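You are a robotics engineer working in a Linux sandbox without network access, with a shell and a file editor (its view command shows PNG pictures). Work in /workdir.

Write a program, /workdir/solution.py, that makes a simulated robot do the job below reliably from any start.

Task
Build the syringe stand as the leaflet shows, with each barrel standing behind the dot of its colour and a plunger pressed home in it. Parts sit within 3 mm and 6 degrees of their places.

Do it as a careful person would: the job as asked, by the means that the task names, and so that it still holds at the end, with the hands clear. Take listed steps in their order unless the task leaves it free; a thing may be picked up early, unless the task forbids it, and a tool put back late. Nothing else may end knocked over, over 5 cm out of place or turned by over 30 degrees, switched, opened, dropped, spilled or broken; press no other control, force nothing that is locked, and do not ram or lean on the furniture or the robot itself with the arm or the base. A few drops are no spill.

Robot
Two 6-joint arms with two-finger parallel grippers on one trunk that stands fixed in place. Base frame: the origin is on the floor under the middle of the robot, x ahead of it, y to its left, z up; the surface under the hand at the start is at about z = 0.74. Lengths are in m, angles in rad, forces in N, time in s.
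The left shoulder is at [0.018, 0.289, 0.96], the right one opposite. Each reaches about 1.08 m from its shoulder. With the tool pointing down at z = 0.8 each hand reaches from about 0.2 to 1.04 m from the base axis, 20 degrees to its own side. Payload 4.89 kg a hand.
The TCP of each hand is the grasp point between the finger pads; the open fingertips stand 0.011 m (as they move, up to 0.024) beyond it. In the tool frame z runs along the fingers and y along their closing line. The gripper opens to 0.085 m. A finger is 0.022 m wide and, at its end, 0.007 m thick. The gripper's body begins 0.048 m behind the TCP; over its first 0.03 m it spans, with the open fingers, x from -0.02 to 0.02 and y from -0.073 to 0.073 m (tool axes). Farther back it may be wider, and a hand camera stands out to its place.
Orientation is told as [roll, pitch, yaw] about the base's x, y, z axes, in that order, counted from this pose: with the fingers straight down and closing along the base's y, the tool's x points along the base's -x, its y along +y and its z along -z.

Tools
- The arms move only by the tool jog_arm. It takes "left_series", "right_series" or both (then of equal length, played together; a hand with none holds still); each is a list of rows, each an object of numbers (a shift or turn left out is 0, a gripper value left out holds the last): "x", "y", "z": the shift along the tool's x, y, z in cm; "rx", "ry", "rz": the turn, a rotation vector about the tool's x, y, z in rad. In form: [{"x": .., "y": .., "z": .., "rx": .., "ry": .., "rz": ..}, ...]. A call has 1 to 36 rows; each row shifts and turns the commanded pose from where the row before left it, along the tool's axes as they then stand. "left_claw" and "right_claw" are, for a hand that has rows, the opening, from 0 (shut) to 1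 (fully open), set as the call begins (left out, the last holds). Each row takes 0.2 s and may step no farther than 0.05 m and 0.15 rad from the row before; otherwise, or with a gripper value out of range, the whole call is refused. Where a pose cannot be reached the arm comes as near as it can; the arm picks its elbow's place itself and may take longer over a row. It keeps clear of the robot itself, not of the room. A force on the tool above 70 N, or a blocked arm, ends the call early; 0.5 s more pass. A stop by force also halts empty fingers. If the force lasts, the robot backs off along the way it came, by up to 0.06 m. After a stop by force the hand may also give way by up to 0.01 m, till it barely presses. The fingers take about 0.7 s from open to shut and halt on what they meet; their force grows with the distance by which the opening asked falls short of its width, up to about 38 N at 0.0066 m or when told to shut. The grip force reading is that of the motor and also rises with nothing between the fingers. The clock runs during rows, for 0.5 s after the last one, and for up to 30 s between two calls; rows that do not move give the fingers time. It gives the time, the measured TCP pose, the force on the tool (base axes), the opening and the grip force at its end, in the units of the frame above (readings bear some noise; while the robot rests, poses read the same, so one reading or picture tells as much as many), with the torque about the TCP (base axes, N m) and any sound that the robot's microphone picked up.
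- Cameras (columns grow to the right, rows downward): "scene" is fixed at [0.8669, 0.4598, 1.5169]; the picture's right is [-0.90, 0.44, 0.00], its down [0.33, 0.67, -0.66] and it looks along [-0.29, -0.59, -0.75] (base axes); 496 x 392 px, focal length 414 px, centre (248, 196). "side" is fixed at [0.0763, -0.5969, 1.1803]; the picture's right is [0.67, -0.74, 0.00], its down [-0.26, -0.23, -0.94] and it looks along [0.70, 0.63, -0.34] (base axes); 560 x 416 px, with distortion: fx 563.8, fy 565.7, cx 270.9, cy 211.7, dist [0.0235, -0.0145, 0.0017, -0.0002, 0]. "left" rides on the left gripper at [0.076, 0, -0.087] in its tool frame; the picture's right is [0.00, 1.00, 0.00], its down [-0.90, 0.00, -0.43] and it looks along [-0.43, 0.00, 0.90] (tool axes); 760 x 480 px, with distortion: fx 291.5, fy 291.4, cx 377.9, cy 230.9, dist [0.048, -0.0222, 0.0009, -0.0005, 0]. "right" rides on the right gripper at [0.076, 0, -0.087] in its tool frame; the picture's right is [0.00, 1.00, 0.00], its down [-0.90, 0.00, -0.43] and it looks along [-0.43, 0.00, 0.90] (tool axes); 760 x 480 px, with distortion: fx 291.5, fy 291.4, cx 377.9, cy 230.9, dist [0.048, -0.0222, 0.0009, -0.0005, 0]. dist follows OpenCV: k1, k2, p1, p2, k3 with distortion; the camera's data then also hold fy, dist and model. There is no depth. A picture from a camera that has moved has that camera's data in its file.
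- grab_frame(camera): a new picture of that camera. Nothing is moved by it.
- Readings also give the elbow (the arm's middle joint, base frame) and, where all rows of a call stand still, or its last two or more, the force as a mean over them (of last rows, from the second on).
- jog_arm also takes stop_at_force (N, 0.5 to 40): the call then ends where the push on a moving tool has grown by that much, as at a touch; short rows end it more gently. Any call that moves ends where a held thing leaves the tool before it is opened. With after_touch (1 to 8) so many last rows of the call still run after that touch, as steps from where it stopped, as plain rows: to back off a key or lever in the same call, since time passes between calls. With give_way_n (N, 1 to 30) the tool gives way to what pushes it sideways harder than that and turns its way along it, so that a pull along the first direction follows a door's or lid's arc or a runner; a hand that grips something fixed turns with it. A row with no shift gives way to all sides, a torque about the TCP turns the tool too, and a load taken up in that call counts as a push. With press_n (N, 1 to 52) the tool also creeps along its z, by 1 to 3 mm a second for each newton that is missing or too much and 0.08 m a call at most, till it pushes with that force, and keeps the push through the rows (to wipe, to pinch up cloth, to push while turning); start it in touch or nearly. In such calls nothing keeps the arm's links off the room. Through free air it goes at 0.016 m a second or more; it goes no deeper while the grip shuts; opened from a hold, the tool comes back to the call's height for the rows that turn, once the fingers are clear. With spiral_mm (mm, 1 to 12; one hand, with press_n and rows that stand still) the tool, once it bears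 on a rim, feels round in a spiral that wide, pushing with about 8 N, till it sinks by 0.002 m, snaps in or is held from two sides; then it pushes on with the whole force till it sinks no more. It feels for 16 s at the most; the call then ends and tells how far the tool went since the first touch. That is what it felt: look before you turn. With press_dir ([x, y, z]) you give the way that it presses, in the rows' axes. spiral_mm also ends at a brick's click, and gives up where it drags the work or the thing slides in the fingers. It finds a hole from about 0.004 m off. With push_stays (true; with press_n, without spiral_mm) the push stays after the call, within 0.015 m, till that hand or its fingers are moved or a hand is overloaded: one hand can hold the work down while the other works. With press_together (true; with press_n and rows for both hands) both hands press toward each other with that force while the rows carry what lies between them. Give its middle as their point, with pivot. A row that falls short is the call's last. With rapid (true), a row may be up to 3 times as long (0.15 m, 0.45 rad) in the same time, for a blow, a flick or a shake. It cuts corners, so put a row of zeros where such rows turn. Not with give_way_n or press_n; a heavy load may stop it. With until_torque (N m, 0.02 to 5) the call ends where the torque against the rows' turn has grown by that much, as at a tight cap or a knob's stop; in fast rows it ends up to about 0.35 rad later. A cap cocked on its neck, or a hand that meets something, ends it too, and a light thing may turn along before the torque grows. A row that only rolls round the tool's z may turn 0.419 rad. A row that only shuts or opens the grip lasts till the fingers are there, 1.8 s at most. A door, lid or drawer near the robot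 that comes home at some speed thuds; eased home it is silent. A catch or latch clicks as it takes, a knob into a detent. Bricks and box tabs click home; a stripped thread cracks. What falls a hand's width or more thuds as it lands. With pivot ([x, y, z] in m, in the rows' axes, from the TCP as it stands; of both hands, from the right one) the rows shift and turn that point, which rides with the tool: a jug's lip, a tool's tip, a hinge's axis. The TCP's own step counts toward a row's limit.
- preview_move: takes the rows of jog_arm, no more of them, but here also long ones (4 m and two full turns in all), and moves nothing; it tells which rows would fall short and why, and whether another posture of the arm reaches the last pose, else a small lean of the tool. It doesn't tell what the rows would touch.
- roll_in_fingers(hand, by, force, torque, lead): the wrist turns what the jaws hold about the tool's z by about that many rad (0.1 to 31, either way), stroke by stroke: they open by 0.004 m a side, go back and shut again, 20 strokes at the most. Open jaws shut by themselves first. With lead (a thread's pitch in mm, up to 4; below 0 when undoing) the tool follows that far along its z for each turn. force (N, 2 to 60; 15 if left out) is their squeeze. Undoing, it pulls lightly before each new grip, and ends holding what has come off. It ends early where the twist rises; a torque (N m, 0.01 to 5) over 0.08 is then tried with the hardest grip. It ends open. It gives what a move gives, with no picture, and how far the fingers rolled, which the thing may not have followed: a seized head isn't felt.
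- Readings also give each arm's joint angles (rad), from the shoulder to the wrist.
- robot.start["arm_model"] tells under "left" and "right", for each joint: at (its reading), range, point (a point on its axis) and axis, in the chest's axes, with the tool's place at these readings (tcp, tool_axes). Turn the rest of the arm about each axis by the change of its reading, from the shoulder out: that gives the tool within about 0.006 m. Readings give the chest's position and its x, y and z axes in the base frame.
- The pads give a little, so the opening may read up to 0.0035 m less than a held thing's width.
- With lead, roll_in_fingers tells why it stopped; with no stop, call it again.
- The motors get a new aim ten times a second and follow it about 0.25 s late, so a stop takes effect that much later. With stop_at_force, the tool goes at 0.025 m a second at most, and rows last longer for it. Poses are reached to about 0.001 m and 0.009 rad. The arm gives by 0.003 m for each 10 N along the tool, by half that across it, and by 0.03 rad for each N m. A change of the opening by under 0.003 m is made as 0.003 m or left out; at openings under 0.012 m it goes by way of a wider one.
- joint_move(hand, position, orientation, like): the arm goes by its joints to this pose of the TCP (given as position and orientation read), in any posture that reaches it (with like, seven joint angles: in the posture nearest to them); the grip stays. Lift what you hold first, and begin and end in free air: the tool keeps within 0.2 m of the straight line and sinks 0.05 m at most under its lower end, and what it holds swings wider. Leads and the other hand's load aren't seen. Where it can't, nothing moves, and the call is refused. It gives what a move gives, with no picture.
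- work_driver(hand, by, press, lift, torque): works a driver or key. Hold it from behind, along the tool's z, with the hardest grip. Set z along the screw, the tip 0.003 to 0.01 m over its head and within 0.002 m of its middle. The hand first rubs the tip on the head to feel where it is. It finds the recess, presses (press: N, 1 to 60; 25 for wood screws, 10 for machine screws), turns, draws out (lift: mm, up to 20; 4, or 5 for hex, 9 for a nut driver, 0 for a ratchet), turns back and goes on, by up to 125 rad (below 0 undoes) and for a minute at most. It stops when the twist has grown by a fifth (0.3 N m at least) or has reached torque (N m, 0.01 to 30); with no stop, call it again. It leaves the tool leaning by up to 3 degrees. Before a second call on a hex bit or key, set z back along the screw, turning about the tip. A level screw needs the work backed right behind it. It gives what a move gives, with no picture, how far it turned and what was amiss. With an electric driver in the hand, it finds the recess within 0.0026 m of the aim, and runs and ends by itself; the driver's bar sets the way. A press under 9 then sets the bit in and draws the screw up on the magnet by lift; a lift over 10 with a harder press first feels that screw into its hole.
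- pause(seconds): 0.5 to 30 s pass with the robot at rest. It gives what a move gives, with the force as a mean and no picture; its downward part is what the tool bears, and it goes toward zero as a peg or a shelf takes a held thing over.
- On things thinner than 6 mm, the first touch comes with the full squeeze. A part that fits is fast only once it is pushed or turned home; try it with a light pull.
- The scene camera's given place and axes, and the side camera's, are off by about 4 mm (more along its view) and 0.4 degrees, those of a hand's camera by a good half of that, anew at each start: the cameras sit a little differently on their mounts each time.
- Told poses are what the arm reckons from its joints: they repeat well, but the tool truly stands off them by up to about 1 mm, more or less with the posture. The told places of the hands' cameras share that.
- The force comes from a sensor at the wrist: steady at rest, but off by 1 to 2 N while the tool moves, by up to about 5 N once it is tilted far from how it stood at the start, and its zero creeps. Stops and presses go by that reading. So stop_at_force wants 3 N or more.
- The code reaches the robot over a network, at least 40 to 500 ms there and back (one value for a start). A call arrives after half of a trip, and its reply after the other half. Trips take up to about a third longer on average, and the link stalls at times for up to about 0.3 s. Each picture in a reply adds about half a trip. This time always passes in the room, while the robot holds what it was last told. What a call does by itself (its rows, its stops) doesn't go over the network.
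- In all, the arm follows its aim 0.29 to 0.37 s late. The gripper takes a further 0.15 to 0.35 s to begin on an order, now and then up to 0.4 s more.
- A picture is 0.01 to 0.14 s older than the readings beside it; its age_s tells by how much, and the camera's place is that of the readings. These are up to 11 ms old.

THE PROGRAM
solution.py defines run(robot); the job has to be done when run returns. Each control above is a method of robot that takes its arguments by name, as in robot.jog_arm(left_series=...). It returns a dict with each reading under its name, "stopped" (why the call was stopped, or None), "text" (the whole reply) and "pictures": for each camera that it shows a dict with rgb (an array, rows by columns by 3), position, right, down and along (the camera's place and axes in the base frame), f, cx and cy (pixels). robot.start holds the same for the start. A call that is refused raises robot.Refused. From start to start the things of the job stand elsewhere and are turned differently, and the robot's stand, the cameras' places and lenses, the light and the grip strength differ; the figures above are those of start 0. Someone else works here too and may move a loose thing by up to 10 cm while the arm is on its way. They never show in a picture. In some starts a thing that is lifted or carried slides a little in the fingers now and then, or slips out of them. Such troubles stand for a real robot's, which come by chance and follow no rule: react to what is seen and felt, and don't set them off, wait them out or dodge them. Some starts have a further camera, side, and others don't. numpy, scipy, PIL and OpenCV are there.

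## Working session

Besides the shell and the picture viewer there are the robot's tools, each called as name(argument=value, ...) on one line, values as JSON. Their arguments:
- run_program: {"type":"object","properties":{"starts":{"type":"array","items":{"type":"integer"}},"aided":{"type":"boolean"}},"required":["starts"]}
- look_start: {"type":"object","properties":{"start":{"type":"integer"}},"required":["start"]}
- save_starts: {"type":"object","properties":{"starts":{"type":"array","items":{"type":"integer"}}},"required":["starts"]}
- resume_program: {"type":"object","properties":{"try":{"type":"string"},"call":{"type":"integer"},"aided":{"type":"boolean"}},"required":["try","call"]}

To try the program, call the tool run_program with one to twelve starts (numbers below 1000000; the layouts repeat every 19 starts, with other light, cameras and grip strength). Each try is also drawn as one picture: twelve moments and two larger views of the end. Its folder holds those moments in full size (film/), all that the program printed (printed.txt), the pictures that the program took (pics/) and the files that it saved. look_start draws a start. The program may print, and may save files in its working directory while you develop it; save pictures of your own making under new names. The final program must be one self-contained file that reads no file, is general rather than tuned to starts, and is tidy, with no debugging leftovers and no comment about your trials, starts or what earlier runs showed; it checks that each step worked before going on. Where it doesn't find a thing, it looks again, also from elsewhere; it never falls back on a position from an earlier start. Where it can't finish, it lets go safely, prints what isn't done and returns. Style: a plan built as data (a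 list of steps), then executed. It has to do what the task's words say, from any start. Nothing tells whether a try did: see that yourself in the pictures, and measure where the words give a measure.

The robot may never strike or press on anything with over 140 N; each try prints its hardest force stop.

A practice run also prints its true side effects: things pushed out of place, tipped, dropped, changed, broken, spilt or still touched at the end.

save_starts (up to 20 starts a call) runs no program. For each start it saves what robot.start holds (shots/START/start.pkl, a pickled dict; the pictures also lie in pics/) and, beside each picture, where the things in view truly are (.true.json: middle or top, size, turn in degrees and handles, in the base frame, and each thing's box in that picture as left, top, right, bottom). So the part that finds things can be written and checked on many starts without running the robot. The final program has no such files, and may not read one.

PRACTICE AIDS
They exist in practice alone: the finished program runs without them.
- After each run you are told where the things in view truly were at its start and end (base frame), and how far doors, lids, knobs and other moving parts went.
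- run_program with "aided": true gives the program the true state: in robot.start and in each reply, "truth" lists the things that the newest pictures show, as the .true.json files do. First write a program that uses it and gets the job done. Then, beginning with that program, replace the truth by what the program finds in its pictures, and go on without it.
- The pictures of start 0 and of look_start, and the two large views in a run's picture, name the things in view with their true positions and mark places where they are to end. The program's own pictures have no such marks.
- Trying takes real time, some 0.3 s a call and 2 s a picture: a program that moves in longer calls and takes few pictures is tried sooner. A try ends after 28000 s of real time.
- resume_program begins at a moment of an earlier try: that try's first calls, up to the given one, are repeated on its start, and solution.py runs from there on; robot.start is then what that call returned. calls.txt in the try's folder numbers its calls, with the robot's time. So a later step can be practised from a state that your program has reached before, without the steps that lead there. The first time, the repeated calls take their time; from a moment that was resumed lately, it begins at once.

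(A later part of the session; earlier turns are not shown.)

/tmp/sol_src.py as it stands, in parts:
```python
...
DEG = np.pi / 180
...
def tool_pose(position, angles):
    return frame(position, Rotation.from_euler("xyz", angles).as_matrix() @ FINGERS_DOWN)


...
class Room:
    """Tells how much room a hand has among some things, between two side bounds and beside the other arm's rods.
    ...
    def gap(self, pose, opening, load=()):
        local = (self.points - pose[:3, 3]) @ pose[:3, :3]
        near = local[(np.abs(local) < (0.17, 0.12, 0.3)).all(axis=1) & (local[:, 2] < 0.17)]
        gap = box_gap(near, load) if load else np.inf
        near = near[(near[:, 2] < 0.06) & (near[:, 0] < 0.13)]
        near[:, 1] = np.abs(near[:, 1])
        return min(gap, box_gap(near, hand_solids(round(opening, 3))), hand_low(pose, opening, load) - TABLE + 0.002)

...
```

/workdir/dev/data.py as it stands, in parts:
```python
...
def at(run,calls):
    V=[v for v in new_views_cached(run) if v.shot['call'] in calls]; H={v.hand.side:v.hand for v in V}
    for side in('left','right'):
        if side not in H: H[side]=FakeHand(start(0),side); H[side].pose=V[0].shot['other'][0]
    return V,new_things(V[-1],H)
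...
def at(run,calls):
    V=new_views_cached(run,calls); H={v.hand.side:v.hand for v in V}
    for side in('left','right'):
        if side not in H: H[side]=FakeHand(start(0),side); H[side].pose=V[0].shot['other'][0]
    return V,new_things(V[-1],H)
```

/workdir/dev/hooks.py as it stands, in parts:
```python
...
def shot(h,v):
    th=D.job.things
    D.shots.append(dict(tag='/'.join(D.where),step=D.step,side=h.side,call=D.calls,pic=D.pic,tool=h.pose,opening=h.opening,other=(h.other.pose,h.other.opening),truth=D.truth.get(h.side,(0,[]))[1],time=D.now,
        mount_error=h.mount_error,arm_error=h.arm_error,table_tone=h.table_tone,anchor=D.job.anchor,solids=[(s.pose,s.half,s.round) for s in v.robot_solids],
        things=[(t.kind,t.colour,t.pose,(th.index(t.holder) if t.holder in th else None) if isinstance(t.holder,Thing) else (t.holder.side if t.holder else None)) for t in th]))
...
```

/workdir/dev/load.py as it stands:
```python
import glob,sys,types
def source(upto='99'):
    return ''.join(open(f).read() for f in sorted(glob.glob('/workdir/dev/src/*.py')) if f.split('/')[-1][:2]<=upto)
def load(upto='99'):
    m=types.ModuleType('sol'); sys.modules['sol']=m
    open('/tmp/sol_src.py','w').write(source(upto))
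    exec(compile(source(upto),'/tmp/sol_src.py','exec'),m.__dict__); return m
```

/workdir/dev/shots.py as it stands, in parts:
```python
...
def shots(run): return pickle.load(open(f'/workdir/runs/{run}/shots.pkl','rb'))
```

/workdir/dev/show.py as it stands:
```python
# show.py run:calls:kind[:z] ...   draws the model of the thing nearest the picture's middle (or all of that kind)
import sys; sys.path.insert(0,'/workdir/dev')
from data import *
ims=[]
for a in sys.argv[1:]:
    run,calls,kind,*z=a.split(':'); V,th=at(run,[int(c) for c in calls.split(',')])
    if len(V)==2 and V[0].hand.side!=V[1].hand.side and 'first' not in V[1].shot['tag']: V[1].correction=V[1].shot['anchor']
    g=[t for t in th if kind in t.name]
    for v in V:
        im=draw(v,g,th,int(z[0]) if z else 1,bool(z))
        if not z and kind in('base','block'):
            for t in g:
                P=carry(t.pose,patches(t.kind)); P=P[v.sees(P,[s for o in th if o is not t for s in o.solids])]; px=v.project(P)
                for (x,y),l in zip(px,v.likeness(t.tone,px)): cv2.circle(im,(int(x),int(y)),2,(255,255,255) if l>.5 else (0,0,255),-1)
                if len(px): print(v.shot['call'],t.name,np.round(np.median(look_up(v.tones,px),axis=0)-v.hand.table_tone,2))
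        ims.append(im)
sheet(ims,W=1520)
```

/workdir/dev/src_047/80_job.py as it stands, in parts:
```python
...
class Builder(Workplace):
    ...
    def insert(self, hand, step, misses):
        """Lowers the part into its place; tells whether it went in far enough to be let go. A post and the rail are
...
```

View /workdir/view/a.png

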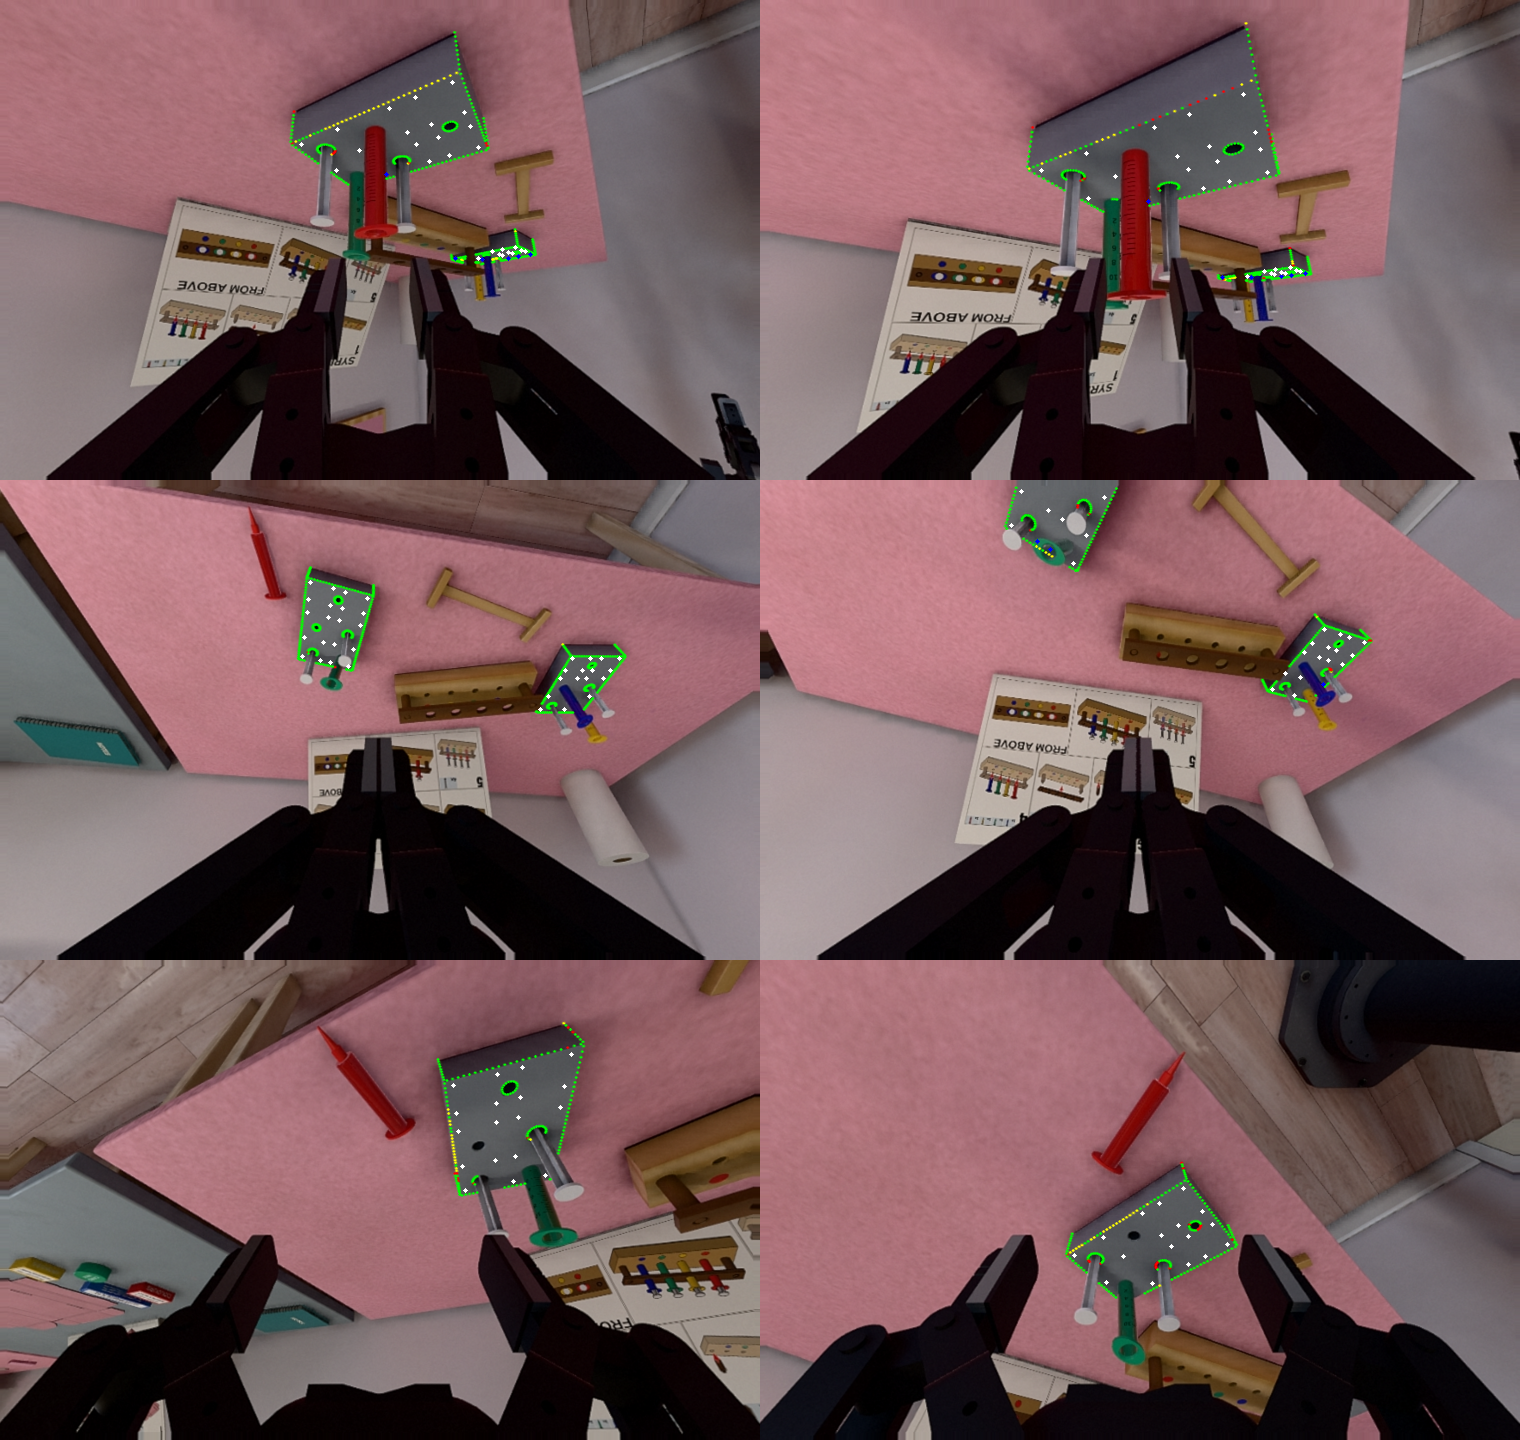

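```bash
cd /workdir && cat dev/data.py | head -60; cat dev/hooks.py | head -150; sed -n 1,140p dev/src/20_shapes.py
```

```text
import sys,pickle,numpy as np,cv2; sys.path.insert(0,'/workdir/dev')
from load import load; from truth import truth,start; from shots import shots
import os
S=load(os.environ.get('UPTO','59')); globals().update({k:v for k,v in S.__dict__.items() if not k.startswith('__')})
class FakeHand:
    def __init__(s,st,side):
        s.side=side; s.pose=tool_pose(st[side+'_position'],st[side+'_orientation']); s.mount=inverse(s.pose)@camera_pose(st['pictures'][side]); s.mount_error=np.eye(4); s.arm_error=np.zeros(3); s.opening=.0853; s.load=None
def world(s):
    T=truth(s%19); th=[]
    g=lambda n:[t for t in T if t['name']==n]
    b=g('syringe stand base')[0]; base=Thing('base',level(*b['centre'][:2],TABLE,b['yaw']*DEG))
    b=g('stand rail')[0]; rail=Thing('rail',level(*b['centre'][:2],TABLE+.012,b['yaw']*DEG)); th=[base,rail,Thing('rest',raised(rail.pose,-.012))]
    for p in g('stand post'):
        yaw=p['yaw']*DEG; blk=Thing('block',level(*p['centre'][:2],TABLE,yaw)@frame((0,.052,0))); th.append(blk)
        cols=iter(('blue','yellow') if p['centre'][1]>0 else ('red','green'))
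        for k,x,y,z,t in BLOCK_SLOTS: th.append(Thing(k,level(x,y,z,t),blk,next(cols) if k=='barrel' else ''))
    for b in g('syringe leaflet'): th.append(Thing('leaflet',level(*b['centre'][:2],TABLE,b['yaw']*DEG)@frame((0,-.0965,0))))
    return th
def start_views(s):
    st=start(s); H=[FakeHand(st,side) for side in('left','right')]; V=[View(st['pictures'][h.side],h,gripper_solids(h.pose,.0853)) for h in H]
    for v in V: v.hand.table_tone=table_tone(v)
    return V
def run_views(run):
    s=int(run.split('start')[1]); st=start(s if s<39 else s%19); H={side:FakeHand(st,side) for side in('left','right')}; out=[]
    for sh in shots(run):
        h=H[sh['side']]; h.opening=sh['opening']; v=View(sh['pic'],h,sh.get('solids') or gripper_solids(sh['tool'],sh['opening'])); v.shot=sh; out.append(v)
        if not hasattr(h,'table_tone'): h.table_tone=table_tone(v)
    return out,H
def shot_things(v):
    th=[Thing(k,p,None,c) for k,c,p,h in v.shot['things']]
    for t,(k,c,p,h) in zip(th,v.shot['things']):
        if h=='hand': v.hand.pose=v.shot['tool']; t.put(p,v.hand)
    for t,(k,c,p,h) in zip(th,v.shot['things']):
        if h is not None and h!='hand': t.put(p,th[h])
    return th
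def draw(v,group,scene,z=2,crop=True):
    im=cv2.resize(v.rgb.clip(0,255).astype(np.uint8),None,fx=z,fy=z,interpolation=cv2.INTER_CUBIC)
    off=np.arange(-2,2.1,.5); p,sl,ch,co=edge_samples(v,group,scene,off); f,c=nearest_edges(ch,co,off); px=v.project(p)
    for (x,y),ff,cc in zip(px,f,c):
        cv2.circle(im,(int(((x+.5)*z-.5)*16),int(((y+.5)*z-.5)*16)),12,(0,255,0) if abs(ff)<1 and cc>CLEAR_EDGE/2 else (255,255,0) if cc<=CLEAR_EDGE/2 else (255,0,0),-1,cv2.LINE_AA,4)
    if crop and len(px):
        a=(px.min(0)-12).clip(0).astype(int)*z; b=(px.max(0)+12).astype(int)*z; im=im[a[1]:b[1],a[0]:b[0]]
    return im
def sheet(ims,name='a',W=1600):
    rows=[[]]
    for im in ims:
        if sum(i.shape[1] for i in rows[-1])+im.shape[1]>W and rows[-1]: rows.append([])
        rows[-1].append(im[:,:W])
    out=[]
    for r in rows:
        h=max(i.shape[0] for i in r); x=np.hstack([np.pad(i,((0,h-i.shape[0]),(0,0),(0,0))) for i in r]); out.append(np.pad(x,((0,0),(0,W-x.shape[1]),(0,0))))
    cv2.imwrite(f'/workdir/view/{name}.png',np.vstack(out)[...,::-1])
def LEVEL(mm,deg,z=.001): return np.array([mm/1e3,mm/1e3,z,0,0,deg*DEG])
def calibrated(run):
    V,H=run_views(run)
    for side in H:
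        vs=[v for v in V if v.shot['tag']=='calib' and v.hand.side==side]; th=shot_things(vs[0]); b=th[0]; p0=b.pose
        q=fit(vs,[b],th,b.pose,LEVEL(3,1,.0007),calibrate=True); H[side].report=(q,np.round((b.pose-p0)[:3,3]*1e3,1),round((yaw_of(b.pose)-yaw_of(p0))/DEG,2))
    return V,H
def twist(P): return np.r_[P[:3,3]*1e3,Rotation.from_matrix(P[:3,:3]).as_rotvec()/DEG]


# ======================================================================== dev hooks
import pickle, time, traceback, functools
NAMES={'base':'syringe stand base','block':'drying block','rail':'stand rail','post':'stand post','barrel':'syringe barrel','plunger':'syringe plunger','rest':'rail rest'}
class D: shots=[]; truth={}; log=open('log.txt','w'); job=None; step=''; where=[]; now=0; calls=0; fits=[]; mute=0
def L(*a): print('%6.1f %3d'%(D.now,D.calls),*a,file=D.log,flush=True)
def mid(t): return carry(t.pose,(0,0,{'base':.018,'block':.018,'rest':.006}.get(t.kind,LENGTH.get(t.kind,0)/2)))
def true_of(t):
    m=[u for u in D.truth.get('now',[]) if u['name']==NAMES.get(t.kind)]
    return min(m,key=lambda u:np.linalg.norm(u['centre']-mid(t))) if m else None
def err(t):
    u=true_of(t)
    if u is None: return ''
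    e=mid(t)-u['centre']; s='err %5.1f %5.1f %5.1f'%tuple(e*1e3)
    b=D.job.base
    if t.kind in PARTS and b is not None and true_of(b) is not None and np.linalg.norm(mid(t)-mid(b))<.3: s+=' rel %5.1f %5.1f %5.1f'%tuple((e-mid(b)+true_of(b)['centre'])*1e3)
    if t.kind in('base','block','rail','barrel'): s+=' dyaw %.1f'%(wrap(yaw_of(t.pose)-u['yaw']*DEG,np.pi)/DEG)
    if t.kind in PARTS: s+=' lean %.1f/%s'%(lean_of(t.pose)/DEG,u['tilt'])
    return s
class Spy:
    def __init__(s,r): s.r=r; s.start=r.start; s.Refused=r.Refused
    def __getattr__(s,k):
        f=getattr(s.r,k)
        def g(**kw):
            rep=f(**kw); D.calls+=1; D.now=rep.get('time',D.now) or D.now
            if k=='grab_frame' and 'truth' in rep:
                D.truth[kw['camera']]=(D.calls,rep['truth'])
                D.truth['now']=list({(u['name'],tuple(u['centre'])):u for side in('left','right') if side in D.truth and D.truth[side][0]>=D.calls-1 for u in D.truth[side][1]}.values())
            if rep.get('stopped') or rep.get('heard'):
                side='left' if 'left_series' in kw else 'right'
                L('      *',str(rep.get('stopped'))[15:].replace('the force on the tool changed by as much as was asked','F').replace("; the commanded pose now lies on the row's line, as far along as the tool got",'')[:90],rep.get('heard') or '',rep.get(side+'_force'),rep.get(side+'_position'))
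            return rep
        return g
def wrapm(cls,name,after=None,before=None):
    f=getattr(cls,name)
    @functools.wraps(f)
    def g(self,*a,**k):
        if before: before(self,*a,**k)
        D.where.append(name)
        try:
            r=f(self,*a,**k)
        except Setback as e:
            if not getattr(e,'told',0): e.told=1; L('!!!!',name,e,'fits',np.round(D.fits[-3:],2))
            raise
        finally: D.where.pop()
        if after: after(self,r,*a,**k)
        return r
    setattr(cls,name,g)
_fit=fit
def fit(*a,**k):
    q=_fit(*a,**k); D.fits.append(q); return q
_shows=shows
def shows(*a,**k):
    q=_shows(*a,**k); D.fits.append(q); return q
def qs():
    p=np.array(D.fits[D.m0:]).reshape(-1,2); k=np.argmax(p[:,0]*p[:,1]**.25-.06*(np.arange(len(p))>0))
    return 'q %.2f c %.2f'%tuple(p[k])+(' turn%d'%k if k else '')
def mb(*a,**k): D.m0=len(D.fits)
def shot(h,v):
    th=D.job.things
    D.shots.append(dict(tag='/'.join(D.where),step=D.step,side=h.side,call=D.calls,pic=D.pic,tool=h.pose,opening=h.opening,other=(h.other.pose,h.other.opening),truth=D.truth.get(h.side,(0,[]))[1],time=D.now,
        mount_error=h.mount_error,arm_error=h.arm_error,table_tone=h.table_tone,anchor=D.job.anchor,solids=[(s.pose,s.half,s.round) for s in v.robot_solids],
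        things=[(t.kind,t.colour,t.pose,(th.index(t.holder) if t.holder in th else None) if isinstance(t.holder,Thing) else (t.holder.side if t.holder else None)) for t in th]))
_vi=View.__init__
def vi(self,picture,*a): D.pic=picture; _vi(self,picture,*a)
View.__init__=vi
wrapm(Hand,'look',lambda h,v:shot(h,v))
def ang(p): return '%.3f %.3f %.3f'%tuple(p[:3,3])+' r%.0f t%.0f h%.0f'%tuple(tool_angles(p)/DEG*(1,-1,1))
wrapm(Workplace,'survey',lambda s,r:[L('  ',t.name,err(t)) for t in s.all('base','block','rest','leaflet')])
wrapm(Workplace,'calibrate',lambda s,r,h:L('  calib',h.side,np.round(D.fits[-7:],2),np.round(h.mount_error[:3,3]*1e3,1),err(s.base)))
wrapm(Workplace,'measure',lambda s,r,v,t,*a,**k:L('    track',''.join(x.hand.side[0] for x in v),t.name,qs(),err(t),'skew %.1f'%(s.skew(t)/DEG) if t.kind=='barrel' and t.holder is s.base else '','' if r else 'MISSING'),mb)
wrapm(Workplace,'track')
_cb=covers_bore
def covers_bore(*a):
    r=_cb(*a); L('    bore',r); return r
def ml(s,r,h,v):
    L('    load',len(D.fits)-D.n0,'q',np.round(np.array(D.fits[D.n0:]).reshape(-1,3)[:4,1:].ravel(),2),'moved %.1f %.1f'%(apart(D.p0,h.load.pose)*1e3,turn_between(D.p0,h.load.pose)/DEG),err(h.load),'op',h.opening,'mid %.1f'%(h.middle*1e3))
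def mlb(s,h,v): D.n0=len(D.fits); D.p0=h.load.pose
wrapm(Workplace,'measure_load',ml,mlb)
wrapm(Workplace,'watch',lambda s,r,h,*a:L('    watch',ang(h.other.aim)))
wrapm(Workplace,'seek',lambda s,r,v,p:L('  sought',p.name,'LOST' if p in s.lost else err(p),np.round(p.middle,3),np.round(D.fits[-6:],2)))
for n in('first_views','views','travel','stand_off','overview','close_views'): wrapm(Workplace,n)
wrapm(Builder,'take_hold',lambda s,r,h,p,g,*a:L('  fetched op',h.opening),lambda s,h,p,g,*a:L('  fetch',h.side,ang(p.pose@g),'ahead %.1f'%(1e3*np.linalg.norm(g[:2,3])/max(np.linalg.norm(g[:2,2]),1e-3))))
wrapm(Builder,'insert',lambda s,r,h,st,a:L('  insert',r,ang(h.pose),'height %.1f'%((st.part.pose[2,3]-s.seat(st)[2,3])*1e3)))
_ll=likely_lines
def likely_lines(*a):
    r=list(_ll(*a)); L('    lines',*['%.2f %s %s'%(c,np.round(m,3),np.round(d,2)) for c,m,d in r]); return r
_fl=fit_loose
def fit_loose(*a):
    r=_fl(*a); L('    loose %.2f'%r[0]); return r
_cp=choose_push
def choose_push(*a):
    r=_cp(*a); L('    push',np.round(a[2].middle,3),*([r[0].side,ang(r[1]),np.round(r[2],3)] if r[0] else [])); return r
wrapm(Hand,'feel_round',None,lambda h,f:L('    spiral'))
def stepb(s,st): D.step=str(st); L('==',st,st.hole)
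for n in ('build_in','square','press','inspect'):
    if hasattr(Builder,n): wrapm(Builder,n,None,stepb)
for n in ('bring','line_up','let_go','recover','lay_down','take_stock','push_free'):
    if hasattr(Builder,n): wrapm(Builder,n,None,(lambda n:lambda s,*a,**k:L('  '+n))(n))
D.setbacks=0; D.most=7
_attempt=attempt
def attempt(*a):
    r=_attempt(*a); D.setbacks+=not r
    if D.setbacks>D.most: raise RuntimeError('too many setbacks')
    return r
_init=Builder.__init__
def init(self,robot): D.job=self; _init(self,robot)
Builder.__init__=init
_run=run
def verdict(robot):
    T={}
    for c in('scene','left','right'):
        for u in robot.grab_frame(camera=c).get('truth',[]): T[u['name'],tuple(u['centre'])]=u
    T=list(T.values()); B=[u for u in T if u['name']==NAMES['base']]
    if not B: return
    b=level(*B[0]['centre'][:2],TABLE,B[0]['yaw']*DEG); out=[]; ok=True
    for kind,holes in(('post',POST_HOLES),('rail',(0,)),('barrel',BARREL_HOLES),('plunger',BARREL_HOLES)):
        for x in holes:
            c=carry(b,(x,HOLE_ROW,SEATED[kind]+LENGTH[kind]/2)); m=[u for u in T if u['name']==NAMES[kind]]
            if not m: out.append('?'); continue
            u=min(m,key=lambda u:np.linalg.norm(u['centre']-c)); d=np.linalg.norm(u['centre']-c)*1e3; y=wrap(u['yaw']*DEG-yaw_of(b),np.pi)/DEG if kind in('rail','barrel') else 0
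            ok&=bool(d<3 and abs(y)<6 and min(u['tilt'],180-u['tilt'])<6); out.append('%s%.1f'%(kind[:2],d)+('/%.0f'%y if kind=='barrel' else ''))
    print('VERDICT',ok,' '.join(out)); L('VERDICT',ok,' '.join(out))
def run(robot):
    robot=Spy(robot)
    try: _run(robot)
    except Exception as e:
        open('trace.txt','w').write(traceback.format_exc()); L('CRASH',repr(e)[:200]); print('CRASH',D.step,repr(e)[:200])
    finally:
        for s in D.shots: s['pic']=dict(s['pic'])
        pickle.dump(D.shots,open('shots.pkl','wb')); verdict(robot); L('cpu %.0f'%time.process_time())
# -------------------------------------------------------------------------------- the kit

TABLE = 0.74
CLEAR_HEIGHT = TABLE + 0.16         # above all parts, wherever they stand
SLAB = 0.036                        # height of the base and of the drying blocks
HOLE_ROW, DOT_ROW, DOT_RADIUS = 0.010, -0.0237, 0.0077
POST_HOLES = (-0.112, 0.112)
BARREL_HOLES = (-0.069, -0.023, 0.023, 0.069)
COLOURS = ("red", "yellow", "green", "blue")
REST_HEIGHT = 0.012
LEAFLET_LEAN = 25 * DEG

# Height of each part's foot over the table once it is built in.
SEATED = {"post": 0.026, "rail": 0.078, "barrel": 0.007, "plunger": 0.040}
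# The places in a drying block: kind, x, y, height of the foot, turn.
BLOCK_SLOTS = (("post", 0.0, -0.052, 0.026, 0.0),
               ("barrel", 0.025, 0.002, 0.007, 90 * DEG), ("barrel", -0.025, 0.052, 0.007, 0.0),
               ("plunger", -0.025, 0.002, 0.004, 0.0), ("plunger", 0.025, 0.052, 0.004, 0.0))


@dataclass(frozen=True, eq=False)
class Solid:
    """A box, or a drum round its z axis that may be oval and may widen toward its top."""
    pose: np.ndarray
    half: np.ndarray
    round: bool = False
    flare: float = 1.0


def box(x, y, z):
    low, high = np.array([x, y, z], float).T
    return Solid(frame((low + high) / 2), (high - low) / 2)


def drum(low, high, radius, across=None, flare=1.0):
    return Solid(frame((0, 0, (low + high) / 2)), np.array([radius, across or radius, (high - low) / 2]), True, flare)


def leaflet_face(width=0.42, length=0.292):
    foot = nudge([0, 0, 0, -LEAFLET_LEAN, 0, 0])
    return Solid(foot @ frame((0, 0.001, length / 2)), np.array([width / 2, 0.001, length / 2]))


SOLIDS = {
    "base": [box((-0.13, 0.13), (-0.0425, 0.0425), (0, SLAB))],
    "block": [box((-0.0475, 0.0475), (-0.0725, 0.0725), (0, SLAB))],
    "rail": [box((-0.127, 0.127), (-0.017, 0.017), (0, 0.010))],
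    "rest": [box((x - 0.006, x + 0.006), (-0.03, 0.03), (0, REST_HEIGHT)) for x in (-0.092, 0.092)]
            + [box((-0.086, 0.086), (-0.006, 0.006), (0, 0.004))],
    "leaflet": [leaflet_face()],
    "post": [drum(0, 0.010, 0.0048), drum(0.010, 0.052, 0.0088), drum(0.052, 0.0611, 0.0048)],
    "barrel": [drum(0, 0.020, 0.0007, flare=4), drum(0.020, 0.030, 0.0047), drum(0.030, 0.1131, 0.0084),
               drum(0.1131, 0.1151, 0.017, 0.0104)],
    "plunger": [drum(0, 0.008, 0.0068), box((-0.0065, 0.0065), (-0.0007, 0.0007), (0.008, 0.098)),
                box((-0.0007, 0.0007), (-0.0065, 0.0065), (0.008, 0.098)), drum(0.0982, 0.1007, 0.0095)],
}
LENGTH = {"post": 0.0615, "rail": 0.010, "barrel": 0.115, "plunger": 0.1005}
GRIP_WIDTH = {"post": 0.018, "rail": 0.034, "barrel": 0.0174, "plunger": 0.0127}
FLANGE_WIDTH = 0.0208
# Circles on top faces (holes, dots, the bore): x, y, z, radius.
RINGS = {
    "base": [(x, DOT_ROW, SLAB, DOT_RADIUS) for x in BARREL_HOLES],
    "block": [(x, y, SLAB, 0.0078 if kind == "plunger" else 0.0056) for kind, x, y, _, _ in BLOCK_SLOTS],
    "rail": [(x, 0, 0.010, 0.0097) for x in BARREL_HOLES] + [(x, 0, 0.010, 0.006) for x in POST_HOLES],
    "barrel": [(0, 0, 0.115, 0.0078)],
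}


def placed_solids(kind, pose):
    return [Solid(pose @ s.pose, s.half, s.round, s.flare) for s in SOLIDS[kind]]


@dataclass(eq=False)
class Thing:
    """Its place is counted from its holder (a block, the base, a barrel, a hand), or else from the robot."""
    kind: str
    place: np.ndarray
    holder: object = None
    colour: str = ""
    stands: list = field(default_factory=list)      # the holders and places that it may have dropped into

    @property
    def pose(self):
        return self.holder.pose @ self.place if self.holder else self.place

    @property
    def middle(self):
        return carry(self.pose, LENGTH.get(self.kind, SLAB) / 2 * UP)

    @property
    def name(self):
        return f"{self.colour} {self.kind}".strip()

    @property
    def tone(self):
        """What colour it is found by; the rest is found by the rail on it."""
        return self.colour or ("rail" if self.kind == "rest" else self.kind)

    @property
    def solids(self):
        return placed_solids(self.kind, self.pose)

    @property
    def stand(self):
        """The base or the block that it stands in, if any."""
        if not isinstance(self.holder, Thing):
            return None
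        return self.holder if self.holder.kind in ("base", "block") else self.holder.stand

    @property
    def in_barrel(self):
        return isinstance(self.holder, Thing) and self.holder.kind == "barrel"

    def put(self, pose, holder):
        place = inverse(holder.pose) @ pose if holder else pose
        self.holder, self.place = holder, frame(place[:3, 3], Rotation.from_matrix(place[:3, :3]).as_matrix())

    def rides_on(self, other):
        return self is other or self.holder is other or (isinstance(self.holder, Thing) and self.holder.rides_on(other))


def solids_of(things, but=None):
    return [solid for thing in things if thing is not but for solid in thing.solids]


@lru_cache(None)
def skin(kind):
    """Points on the surface of a thing, for telling how near the hand comes."""
    points = []
    for solid in SOLIDS[kind]:
        a, b, c = solid.half
        if solid.round:
            turns = np.linspace(0, 2 * np.pi, 20 if c < 0.002 else 10, endpoint=False)
            local = [(a * np.cos(t), b * np.sin(t), z) for t in turns for z in spaced(-c, c, 0.008)] + [(0, 0, c)]
        else:
            step = {"leaflet": 0.015, "rail": 0.005}.get(kind, 0.008)
            local = grid(spaced(-a, a, step), spaced(-b, b, step), spaced(-c, c, step) if c > SLAB else [c])
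        points.append(carry(solid.pose, local))
    return np.vstack(points)
```

```bash
cd /workdir && python dev/show.py 049_start3132:240:plunger 049_start3132:240:green 049_start3132:256:plunger 049_start3132:256:green 2>&1 | tail; cat > /tmp/g.py <<'E'
import sys; sys.path.insert(0,'/workdir/dev')
from data import *
V,th=at('049_start3132',[240])
v=V[0]
for t in th: print(t.name,np.round(t.middle,4), t.holder.name if isinstance(t.holder,Thing) else t.holder)
for u in v.shot['truth']: print(u['name'],u['centre'],u.get('tilt'))
tool=tool_pose((0.6346,-0.2621,0.8772),(0,-40*DEG,-8*DEG))
for t in th:
    r=Room([t],(-1,1),(),0); print(t.name, round(r.gap(tool,0.0284)*1e3,1))
E
python /tmp/g.py
```

```text
base [ 0.7331 -0.0303  0.7579] None
block [ 0.6206 -0.287   0.7583] None
post [ 0.7531 -0.1408  0.7967] base
green barrel [ 0.6756 -0.2696  0.8048] block
plunger [ 0.6261 -0.2626  0.7945] block
plunger [ 0.6685 -0.3191  0.7945] block
block [0.6817 0.1782 0.7578] None
post [0.6937 0.0749 0.7967] base
yellow barrel [0.73   0.2097 0.8043] block
plunger [0.6804 0.2032 0.7941] block
plunger [0.7365 0.1601 0.7941] block
rest [ 0.5651 -0.0416  0.7575] None
rail [ 0.7235 -0.0331  0.8229] base
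leaflet [ 0.9132 -0.1377  0.76  ] None
red barrel [ 0.7416 -0.0995  0.8044] base
blue barrel [0.705  0.0333 0.8044] base
syringe stand base [0.732, -0.031, 0.758] 0
stand post [0.693, 0.074, 0.797] 0
stand post [0.753, -0.141, 0.797] 0
stand rail [0.723, -0.033, 0.823] 0
syringe barrel [0.741, -0.1, 0.805] 0
syringe barrel [0.729, 0.21, 0.805] 0
syringe barrel [0.669, -0.274, 0.806] 13
syringe barrel [0.704, 0.033, 0.805] 0
syringe plunger [0.668, -0.32, 0.794] 0
syringe plunger [0.736, 0.16, 0.794] 0
syringe plunger [0.626, -0.263, 0.794] 0
syringe plunger [0.68, 0.203, 0.794] 0
drying block [0.62, -0.287, 0.758] 0
rail rest [0.565, -0.041, 0.746] 0
syringe leaflet [1.004, -0.115, 0.873] 0
base 113.8
block 83.8
post 113.8
green barrel 10.3
plunger 12.3
plunger 32.5
block 113.8
post 113.8
yellow barrel 113.8
plunger 113.8
plunger 113.8
rest 113.8
rail 113.8
leaflet 113.8
red barrel 113.8
blue barrel 113.8
```

```bash
cd /workdir && sed -n 250,330p runs/049_start3132/log.txt | cut -c1-190 | grep -v 'track r. base\|track l. base'
```

```text
 932.3 362 !!!! travel the right hand did not get where it should: stopped in row 13 (right hand): the force on the tool changed by as much as was asked; the commanded pose now lies on the r
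 932.3 362   recover
 941.5 365   take_stock
 954.8 373     track lrlr base q 0.87 c 0.94 err   1.2   0.3  -0.1 dyaw 0.3  
 954.8 373     track lrlr block q 0.73 c 0.92 err  -0.3  -0.3   0.2 dyaw -0.1  
 954.8 373     track lrlr block q 0.93 c 0.98 err   0.7   0.0  -0.5 dyaw 0.4  
 954.8 373     track lrlr leaflet q 0.74 c 0.96   
 954.8 373 == build in the green barrel 0.023
 954.8 373   fetch right 0.667 -0.269 0.840 r0 t45 h-8 ahead 12.0
 963.9 376     track r block q 0.83 c 0.94 err  -0.7   0.1   0.5 dyaw -0.1  
 969.9 379     track r block q 0.90 c 0.92 err  -0.8   0.2   0.4 dyaw -0.0  
 969.9 379     track rr green barrel q 0.61 c 0.32 err   0.2   1.7  -0.1 rel  -1.0   1.4  -0.1 dyaw -3.0 lean 0.0/0  MISSING
 969.9 379 !!!! track the green barrel is not where it was fits [0.46 0.59 0.47]
 969.9 379   recover
 979.9 382   take_stock
 993.2 390     track lrlr base q 0.87 c 0.95 err   1.2   0.4   0.0 dyaw 0.3  
 993.2 390     track lrlr block q 0.91 c 0.92 err  -0.3  -0.2   0.2 dyaw -0.1  
 993.2 390     track lrlr block q 0.94 c 0.98 err   0.8   0.1  -0.3 dyaw 0.4  
 993.2 390     track lrlr leaflet q 0.74 c 0.96   
1005.0 395     track rr block q 0.84 c 0.94 err   0.1  -0.2   0.0 dyaw -0.2  
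1005.0 395     track rr green barrel q 0.83 c 0.97 err   1.3   0.8  -0.2 rel   0.1   0.3  -0.3 dyaw 0.5 lean 0.7/0  
1005.0 395   sought green barrel err   1.3   0.8  -0.2 rel   0.1   0.3  -0.3 dyaw 0.5 lean 0.7/0 [ 0.676 -0.27   0.805] [0.96 0.84 0.84 0.94 0.83 0.97]
1005.0 395 == build in the plunger -0.023
1005.0 395   fetch right 0.618 -0.261 0.825 r0 t45 h-8 ahead 12.0
1014.1 398     track r block q 0.95 c 0.95 err  -0.1  -0.1   0.2 dyaw -0.1  
1020.7 401     track r block q 0.93 c 0.95 err  -0.0   0.0   0.3 dyaw -0.1  
1020.7 401     track rr plunger q 0.93 c 0.92 err   0.5   0.6   0.5 rel  -0.7   0.2   0.5 lean 0.4/0  
1026.5 403   fetched op 0.0133
1028.5 404   bring
1038.5 407     watch 0.682 0.124 1.082 r0 t40 h-75
1038.5 409     track l base q 0.93 c 0.97 err   1.5   0.7   0.5 dyaw 0.3  
1038.5 409     track r base q 0.92 c 0.70 err   0.8   1.0  -0.1 dyaw 0.4  
1038.5 409     track rl yellow barrel q 0.95 c 0.89 err   0.3   0.0  -0.0 rel  -0.6  -0.9   0.1 dyaw 0.4 lean 0.1/0 skew -3.0 
1038.5 409     load 12 q [0.92 0.71 0.89 0.73 0.9  0.73 0.92 0.71] moved 0.8 0.6 err  -0.5   0.5  -0.4 rel  -1.3  -0.5  -0.2 lean 0.9/0 op 0.0133 mid 1.6
1038.5 409   line_up
1045.0 413     load 12 q [0.91 0.74 0.91 0.74 0.91 0.74 0.91 0.74] moved 0.5 0.3 err  -0.3   0.6  -0.2 rel  -1.1  -0.5  -0.3 lean 0.8/0 op 0.0133 mid 1.5
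1052.5 414   insert True 0.722 -0.057 0.891 r0 t46 h15 height 29.5
1052.5 414   let_go
1057.2 418     bore True
1057.2 418 == build in the plunger -0.069
1057.2 418   fetch right 0.661 -0.320 0.825 r0 t45 h7 ahead 12.0
1065.0 421     track r block q 0.93 c 0.90 err  -0.7   0.1   0.6 dyaw 0.0  
1071.7 424     track r block q 0.88 c 0.94 err  -0.5   0.1   0.3 dyaw -0.2  
1071.7 424     track rr plunger q 0.95 c 0.92 err   0.7   1.1   0.5 rel  -0.2   0.1   0.4 lean 0.2/0  
1077.5 426   fetched op 0.0122
1079.5 427   bring
1083.2 428     watch 0.682 0.124 1.082 r0 t40 h-75
1083.2 430     track l base q 0.92 c 0.97 err   1.7   0.5   0.0 dyaw 0.3  
1083.2 430     track r base q 0.88 c 0.68 err   0.7   0.9   0.0 dyaw 0.3  
1083.2 430     track rl red barrel q 0.92 c 0.54 err   0.2   1.1  -0.3 rel  -0.5   0.3  -0.4 dyaw 0.6 lean 0.5/0 skew 2.2 
1083.2 430     load 60 q [0.83 0.71 0.84 0.71 0.82 0.72 0.8  0.72] moved 1.4 0.3 err  -1.2   0.5   0.2 rel  -1.9  -0.3   0.2 lean 0.6/0 op 0.0122 mid 1.6
1083.2 430   line_up
1092.0 434     load 60 q [0.86 0.53 0.86 0.53 0.85 0.54 0.85 0.54] moved 0.5 0.6 err  -0.7   1.0   0.0 rel  -1.3  -0.0  -0.3 lean 0.5/1 op 0.0122 mid 1.5
1102.0 435   insert True 0.733 -0.103 0.892 r0 t45 h15 height 30.8
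1102.0 435   let_go
1106.7 439     bore True
1106.7 439 == build in the plunger 0.069
1106.7 439   fetch left 0.730 0.163 0.818 r0 t35 h-23 ahead 12.0
1120.4 443     track l block q 0.93 c 0.91 err   0.1   0.5   0.5 dyaw 0.4  
1126.8 446     track l block q 0.92 c 0.90 err   0.3   0.5   0.1 dyaw 0.4  
1126.8 446     track ll plunger q 0.95 c 0.69 err   0.3   0.6   0.4 rel  -0.5  -0.3   0.2 lean 0.2/0  
1132.6 448   fetched op 0.0129
1134.6 449   bring
1146.5 452     watch 0.705 -0.150 1.084 r-0 t40 h90
1146.5 454     track r base q 0.79 c 0.84 err   0.8   1.2  -0.6 dyaw 0.4  
1146.5 454     track l base q 0.86 c 0.83 err   1.2   0.8  -0.2 dyaw 0.3  
1146.5 454     track lr blue barrel q 0.94 c 0.86 err   1.2   0.9  -0.7 rel   0.0   0.1  -0.6 dyaw 3.0 lean 0.3/0 skew -8.3 
1146.5 454     load 12 q [0.82 0.8  0.82 0.8  0.69 0.65 0.83 0.8 ] moved 1.0 0.2 err   1.2   0.8  -0.7 rel   0.0  -0.1  -0.5 lean 0.3/1 op 0.0122 mid 0.1
1146.5 454   line_up
1152.9 458     load 12 q [0.88 0.67 0.88 0.67 0.68 0.45 0.88 0.67] moved 0.3 0.3 err   0.6   0.6  -0.3 rel  -0.5  -0.1  -0.1 lean 0.5/1 op 0.0122 mid 0.2
1159.6 459   insert True 0.698 0.034 0.892 r1 t35 h-14 height 38.2
1159.6 459   let_go
1164.3 463     bore True
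1164.3 463 == press the plunger -0.023
1174.5 466     track r base q 0.88 c 0.71 err   0.7   1.0  -0.0 dyaw 0.4  
```

View /workdir/view/a.png

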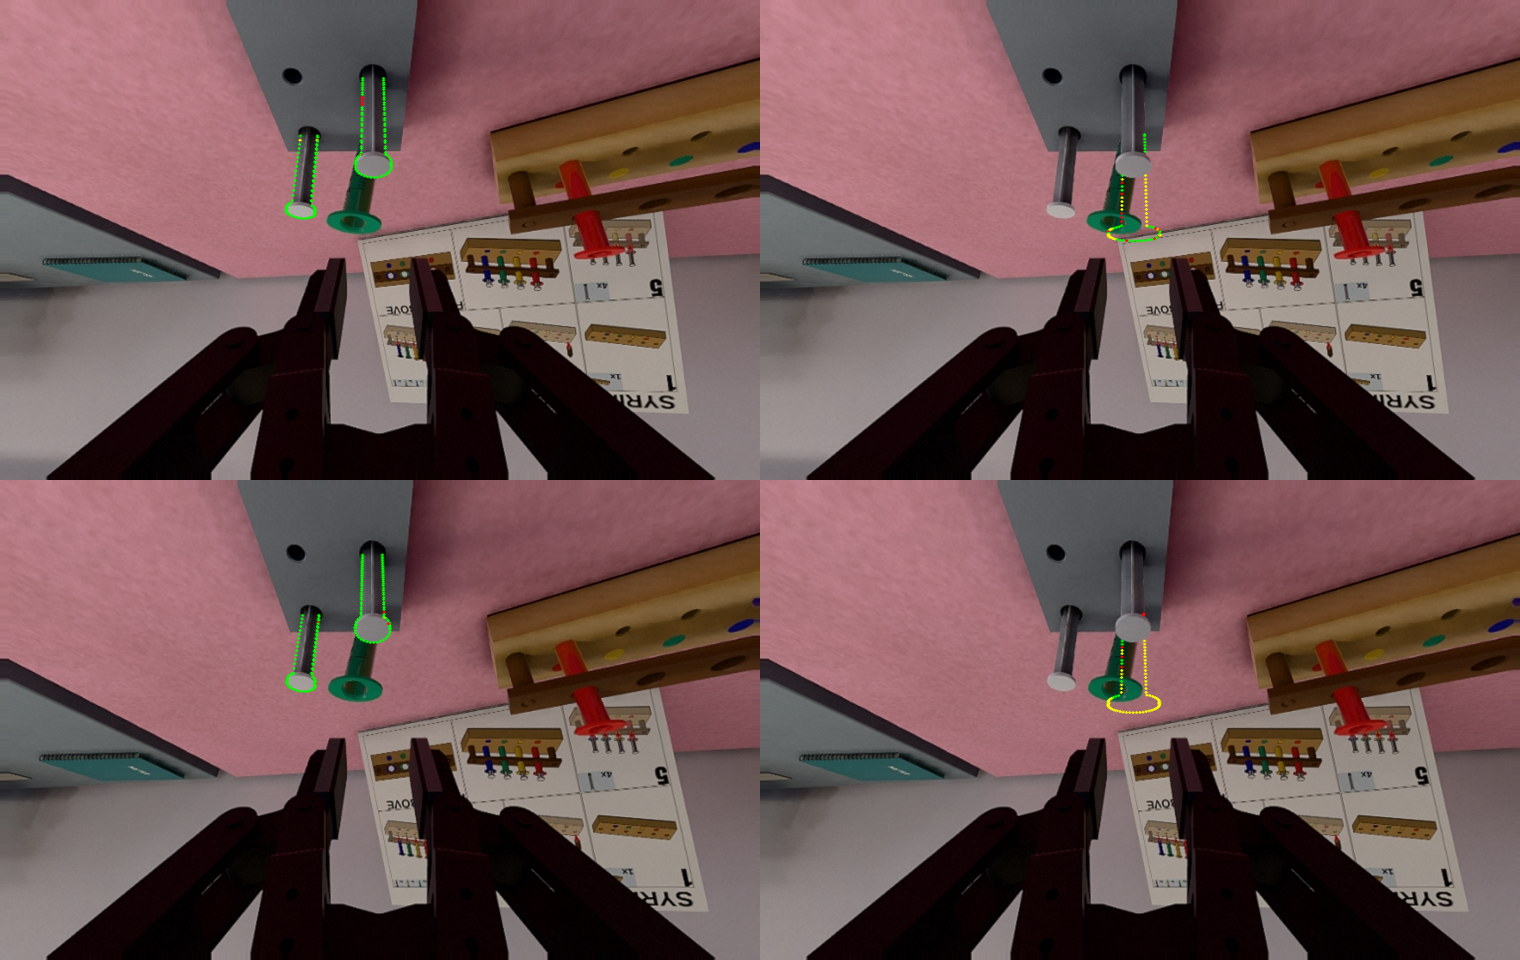

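```bash
cd /workdir && cat > /tmp/g.py <<'E'
import sys,pickle,glob,os; import numpy as np
for run in sorted(glob.glob('/workdir/runs/04[4-9]_*')):
    f=run+'/shots.pkl'
    if not os.path.exists(f): continue
    S=pickle.load(open(f,'rb')); out=[]
    for s in S:
        for u in s['truth']:
            if u['name']=='syringe barrel' and 4<u['tilt']<25 and u['centre'][2]<0.81: out.append((s['call'],u['tilt']))
    if out: print(os.path.basename(run),out[0],out[-1],len(out))
E
python /tmp/g.py; for r in 3133 3137; do echo == $r; cut -c1-150 runs/049_start$r/printed.txt; done
```

```text
049_start3132 (129, 13) (376, 13) 81
== 3133
Setback while trying to build in the blue barrel: the blue barrel has slipped out.
Setback while trying to build in the blue barrel: the blue barrel is not where it was.
Setback while trying to build in the red barrel: the red barrel has slipped out.
Setback while trying to build in the blue barrel: the blue barrel is not where it was.
Setback while trying to build in the blue barrel: the blue barrel is not where it was.
Setback while trying to build in the blue barrel: there is no free way for the left hand.
all barrels in at 1088.6
CRASH build in the blue barrel RuntimeError('enough')
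VERDICT False po0.4 po0.6 ra0.8 ba0.6/1 ba0.7/2 ba0.6/0 ba0.7/22 pl153.9 pl194.8 pl237.7 pl216.2
== 3137
Setback while trying to build in the red barrel: the red barrel has slipped out.
Setback while trying to build in the red barrel: no grip on the red barrel has room.
Setback while trying to build in the blue barrel: the blue barrel has slipped out.
Setback while trying to build in the blue barrel: no grip on the blue barrel has room.
Setback while trying to build in the red barrel: the red barrel is not where it was.
Setback while trying to build in the red barrel: no grip on the red barrel has room.
Setback while trying to build in the blue barrel: there is no free way for the left hand.
Setback while trying to build in the blue barrel: the blue barrel is not where it was.
Setback while trying to build in the red barrel: no grip on the red barrel has room.
Setback while trying to build in the red barrel: no grip on the red barrel has room.
Setback while trying to build in the red barrel: no grip on the red barrel has room.
Setback while trying to build in the red barrel: no grip on the red barrel has room.
all barrels in at 1801.8
CRASH build in the red barrel RuntimeError('enough')
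VERDICT False po1.4 po0.8 ra0.7 ba1.3/-4 ba1.0/4 ba0.7/-4 ba1.2/-33 pl46.9 pl0.9 pl0.6 pl1.1
```

```bash
cd /workdir/dev && cp -r src src_049 && cat src/45_fit.py | sed -n 60,132p; sed -n 1,60p src/10_geometry.py
```

```text
    points, directions = (np.vstack(column) for column in zip(*(outline(thing, view.eye) for thing in group)))
    seen = view.sees(points, solids_of(scene))
    points, directions = points[seen], directions[seen]
    pixels = view.project(points)
    motion = np.stack([view.project(points + 1e-5 * axis) - pixels for axis in np.eye(3)], axis=2) / 1e-5
    tangent = np.einsum("npk,nk->np", motion, directions)
    tangent /= np.linalg.norm(tangent, axis=1, keepdims=True) + 1e-12
    across = tangent[:, ::-1] * (-1, 1)
    spots = pixels[:, None] + np.r_[offsets[0] - [1, 0.5], offsets, offsets[-1] + [0.5, 1]][:, None] * across[:, None]
    colours = sum(look_up(view.rgb, spots + k * tangent[:, None]) for k in (-1, 0, 1)) / 3
    change = np.linalg.norm(colours[:, 4:] - colours[:, :-4], axis=2) / 2
    brightness = colours.mean(axis=2)
    return points, np.einsum("np,npk->nk", across, motion), change, change / (brightness[:, 2:-2] + 25)


def leverage(points, slopes, pivot):
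    """How far the edge pixels move for each of the six motions about the pivot."""
    return np.hstack([slopes @ pivot[:3, :3], np.cross(points - pivot[:3, 3], slopes) @ pivot[:3, :3]])


def nearest_edges(change, contrast, offsets):
    """The offset and the contrast of the edge that each point most likely belongs to."""
    peak = (change[:, 1:-1] >= change[:, :-2]) & (change[:, 1:-1] > change[:, 2:])
    merit = peak * np.minimum(contrast[:, 1:-1], 2 * CLEAR_EDGE) * np.exp(-(offsets[1:-1] / offsets[-1]) ** 2)
    rows, best = np.arange(len(change)), merit.argmax(axis=1) + 1
    before, at, after = (change[rows, best + k] for k in (-1, 0, 1))
    fine = np.clip((after - before) / (2 * (2 * at - before - after) + 1e-9), -0.5, 0.5)
    return offsets[best] + 0.5 * fine, contrast[rows, best] * peak.any(axis=1)


def fit(views, group, scene, pivot, spread, calibrate=False, strict=False):
    """Moves the first thing of the group, with all that rides on it, until the group's edges lie on those of the
    pictures. The spread tells how far it may be off in each motion about the pivot. With calibrate the camera's seat
    on the hand is fitted too. Gives the share of the edges that were found; with strict, that of the lengthwise or
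    the crosswise ones, whichever is less."""
    thing, hand, first_pose = group[0], views[0].hand, group[0].pose
    spread = np.r_[spread, MOUNT_SPREAD] if calibrate else np.array(spread)
    moved, chance = np.zeros(len(spread)), np.random.default_rng(0)
    for reach, scatter in ((20, 1.0), (8, 0.3), (3.5, 0), (2.5, 0), (2, 0), (2, 0)):
        offsets = np.arange(-reach, reach + 0.1, 0.5)
        samples = [edge_samples(view, group, scene, offsets) for view in views]
        here = pivot @ nudge(moved[:6])
        lever = np.vstack([np.hstack([leverage(points, slopes, here), -leverage(points, slopes, view.pose)])
                           for view, (points, slopes, _, _) in zip(views, samples)])[:, :len(spread)] * spread
        slopes, change, contrast = (np.vstack([sample[k] for sample in samples]) for k in (1, 2, 3))
        if len(lever) < 12:
            return 0.0
        prior = moved / np.maximum(spread, 1e-12)
        if scatter:
            guesses = chance.normal(size=(3000, len(spread))) * scatter * chance.uniform(0, 1.3, (3000, 1))
            merit = np.float32(np.minimum(contrast / CLEAR_EDGE, 1.5))
            merit = cv2.GaussianBlur(merit, (0, 0), 3 * scatter + 1, sigmaY=0.01)
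            columns = np.clip(np.rint(2 * (guesses @ lever.T + reach)), 0, len(offsets) - 1).astype(int)
            scores = merit[np.arange(len(lever)), columns].mean(axis=1) - 0.003 * ((guesses + prior) ** 2).sum(axis=1)
            step = guesses[scores.argmax()]
        else:
            found, clearness = nearest_edges(change, contrast, offsets)
            step, tolerance = np.zeros(len(spread)), np.hypot(0.9, MODEL_ERROR * np.linalg.norm(slopes, axis=1))
            for _ in range(5):
                outlying = 1 + ((found - lever @ step) / (0.25 * reach * tolerance)) ** 2
                weighted = lever.T * (np.minimum(clearness / CLEAR_EDGE, 1) / outlying / tolerance) ** 2
                step = np.linalg.solve(weighted @ lever + np.eye(len(spread)), weighted @ found - prior)
        moved += step * spread
        thing.put(pivot @ nudge(moved[:6]) @ inverse(pivot) @ first_pose, thing.holder)
        if calibrate:
            hand.mount_error = nudge(moved[6:])
    matched = (np.abs(found - lever @ step) < tolerance) & (clearness > CLEAR_EDGE / 2)
    if thing.kind in RODS or not strict:
        return matched.mean()
    weights = (slopes @ thing.pose[:3, :2] / tolerance[:, None]) ** 2
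    return (matched @ weights / (weights.sum(axis=0) + 5 * weights.max())).min()


"""Builds the syringe stand: two posts, the rail, four barrels and four plungers.

The hand cameras find the things by colour and then fit models of their edges. Grips are chosen by a search over
tilts and directions of the hand that weighs the room round it and the reach of the arm.
Lengths are in m, angles in rad, forces in N; poses are 4 x 4 matrices.
"""
import itertools
from dataclasses import dataclass, field
from functools import cached_property, lru_cache

import cv2
import numpy as np
from scipy.spatial import KDTree
from scipy.spatial.transform import Rotation

# -------------------------------------------------------------------------------- poses

UP = np.array([0.0, 0.0, 1.0])
FINGERS_DOWN = np.diag([-1.0, 1.0, -1.0])
DEG = np.pi / 180


def frame(position=(0, 0, 0), axes=np.eye(3)):
    pose = np.eye(4)
    pose[:3, :3], pose[:3, 3] = axes, position
    return pose


def level(x, y, z, yaw=0.0):
    c, s = np.cos(yaw), np.sin(yaw)
    return frame((x, y, z), [[c, -s, 0], [s, c, 0], [0, 0, 1]])


def nudge(change):
    """The pose for a shift (first three numbers) and a rotation vector (last three)."""
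    return frame(change[:3], Rotation.from_rotvec(change[3:]).as_matrix())


def inverse(pose):
    return frame(-pose[:3, :3].T @ pose[:3, 3], pose[:3, :3].T)


def carry(pose, points):
    return np.asarray(points) @ pose[:3, :3].T + pose[:3, 3]


def shifted(pose, by):
    return frame(pose[:3, 3] + by, pose[:3, :3])


def raised(pose, by):
    return shifted(pose, UP * by)


def backed(pose, by):
    return shifted(pose, -pose[:3, 2] * by)


def yaw_of(pose):
    return np.arctan2(pose[1, 0], pose[0, 0])
```

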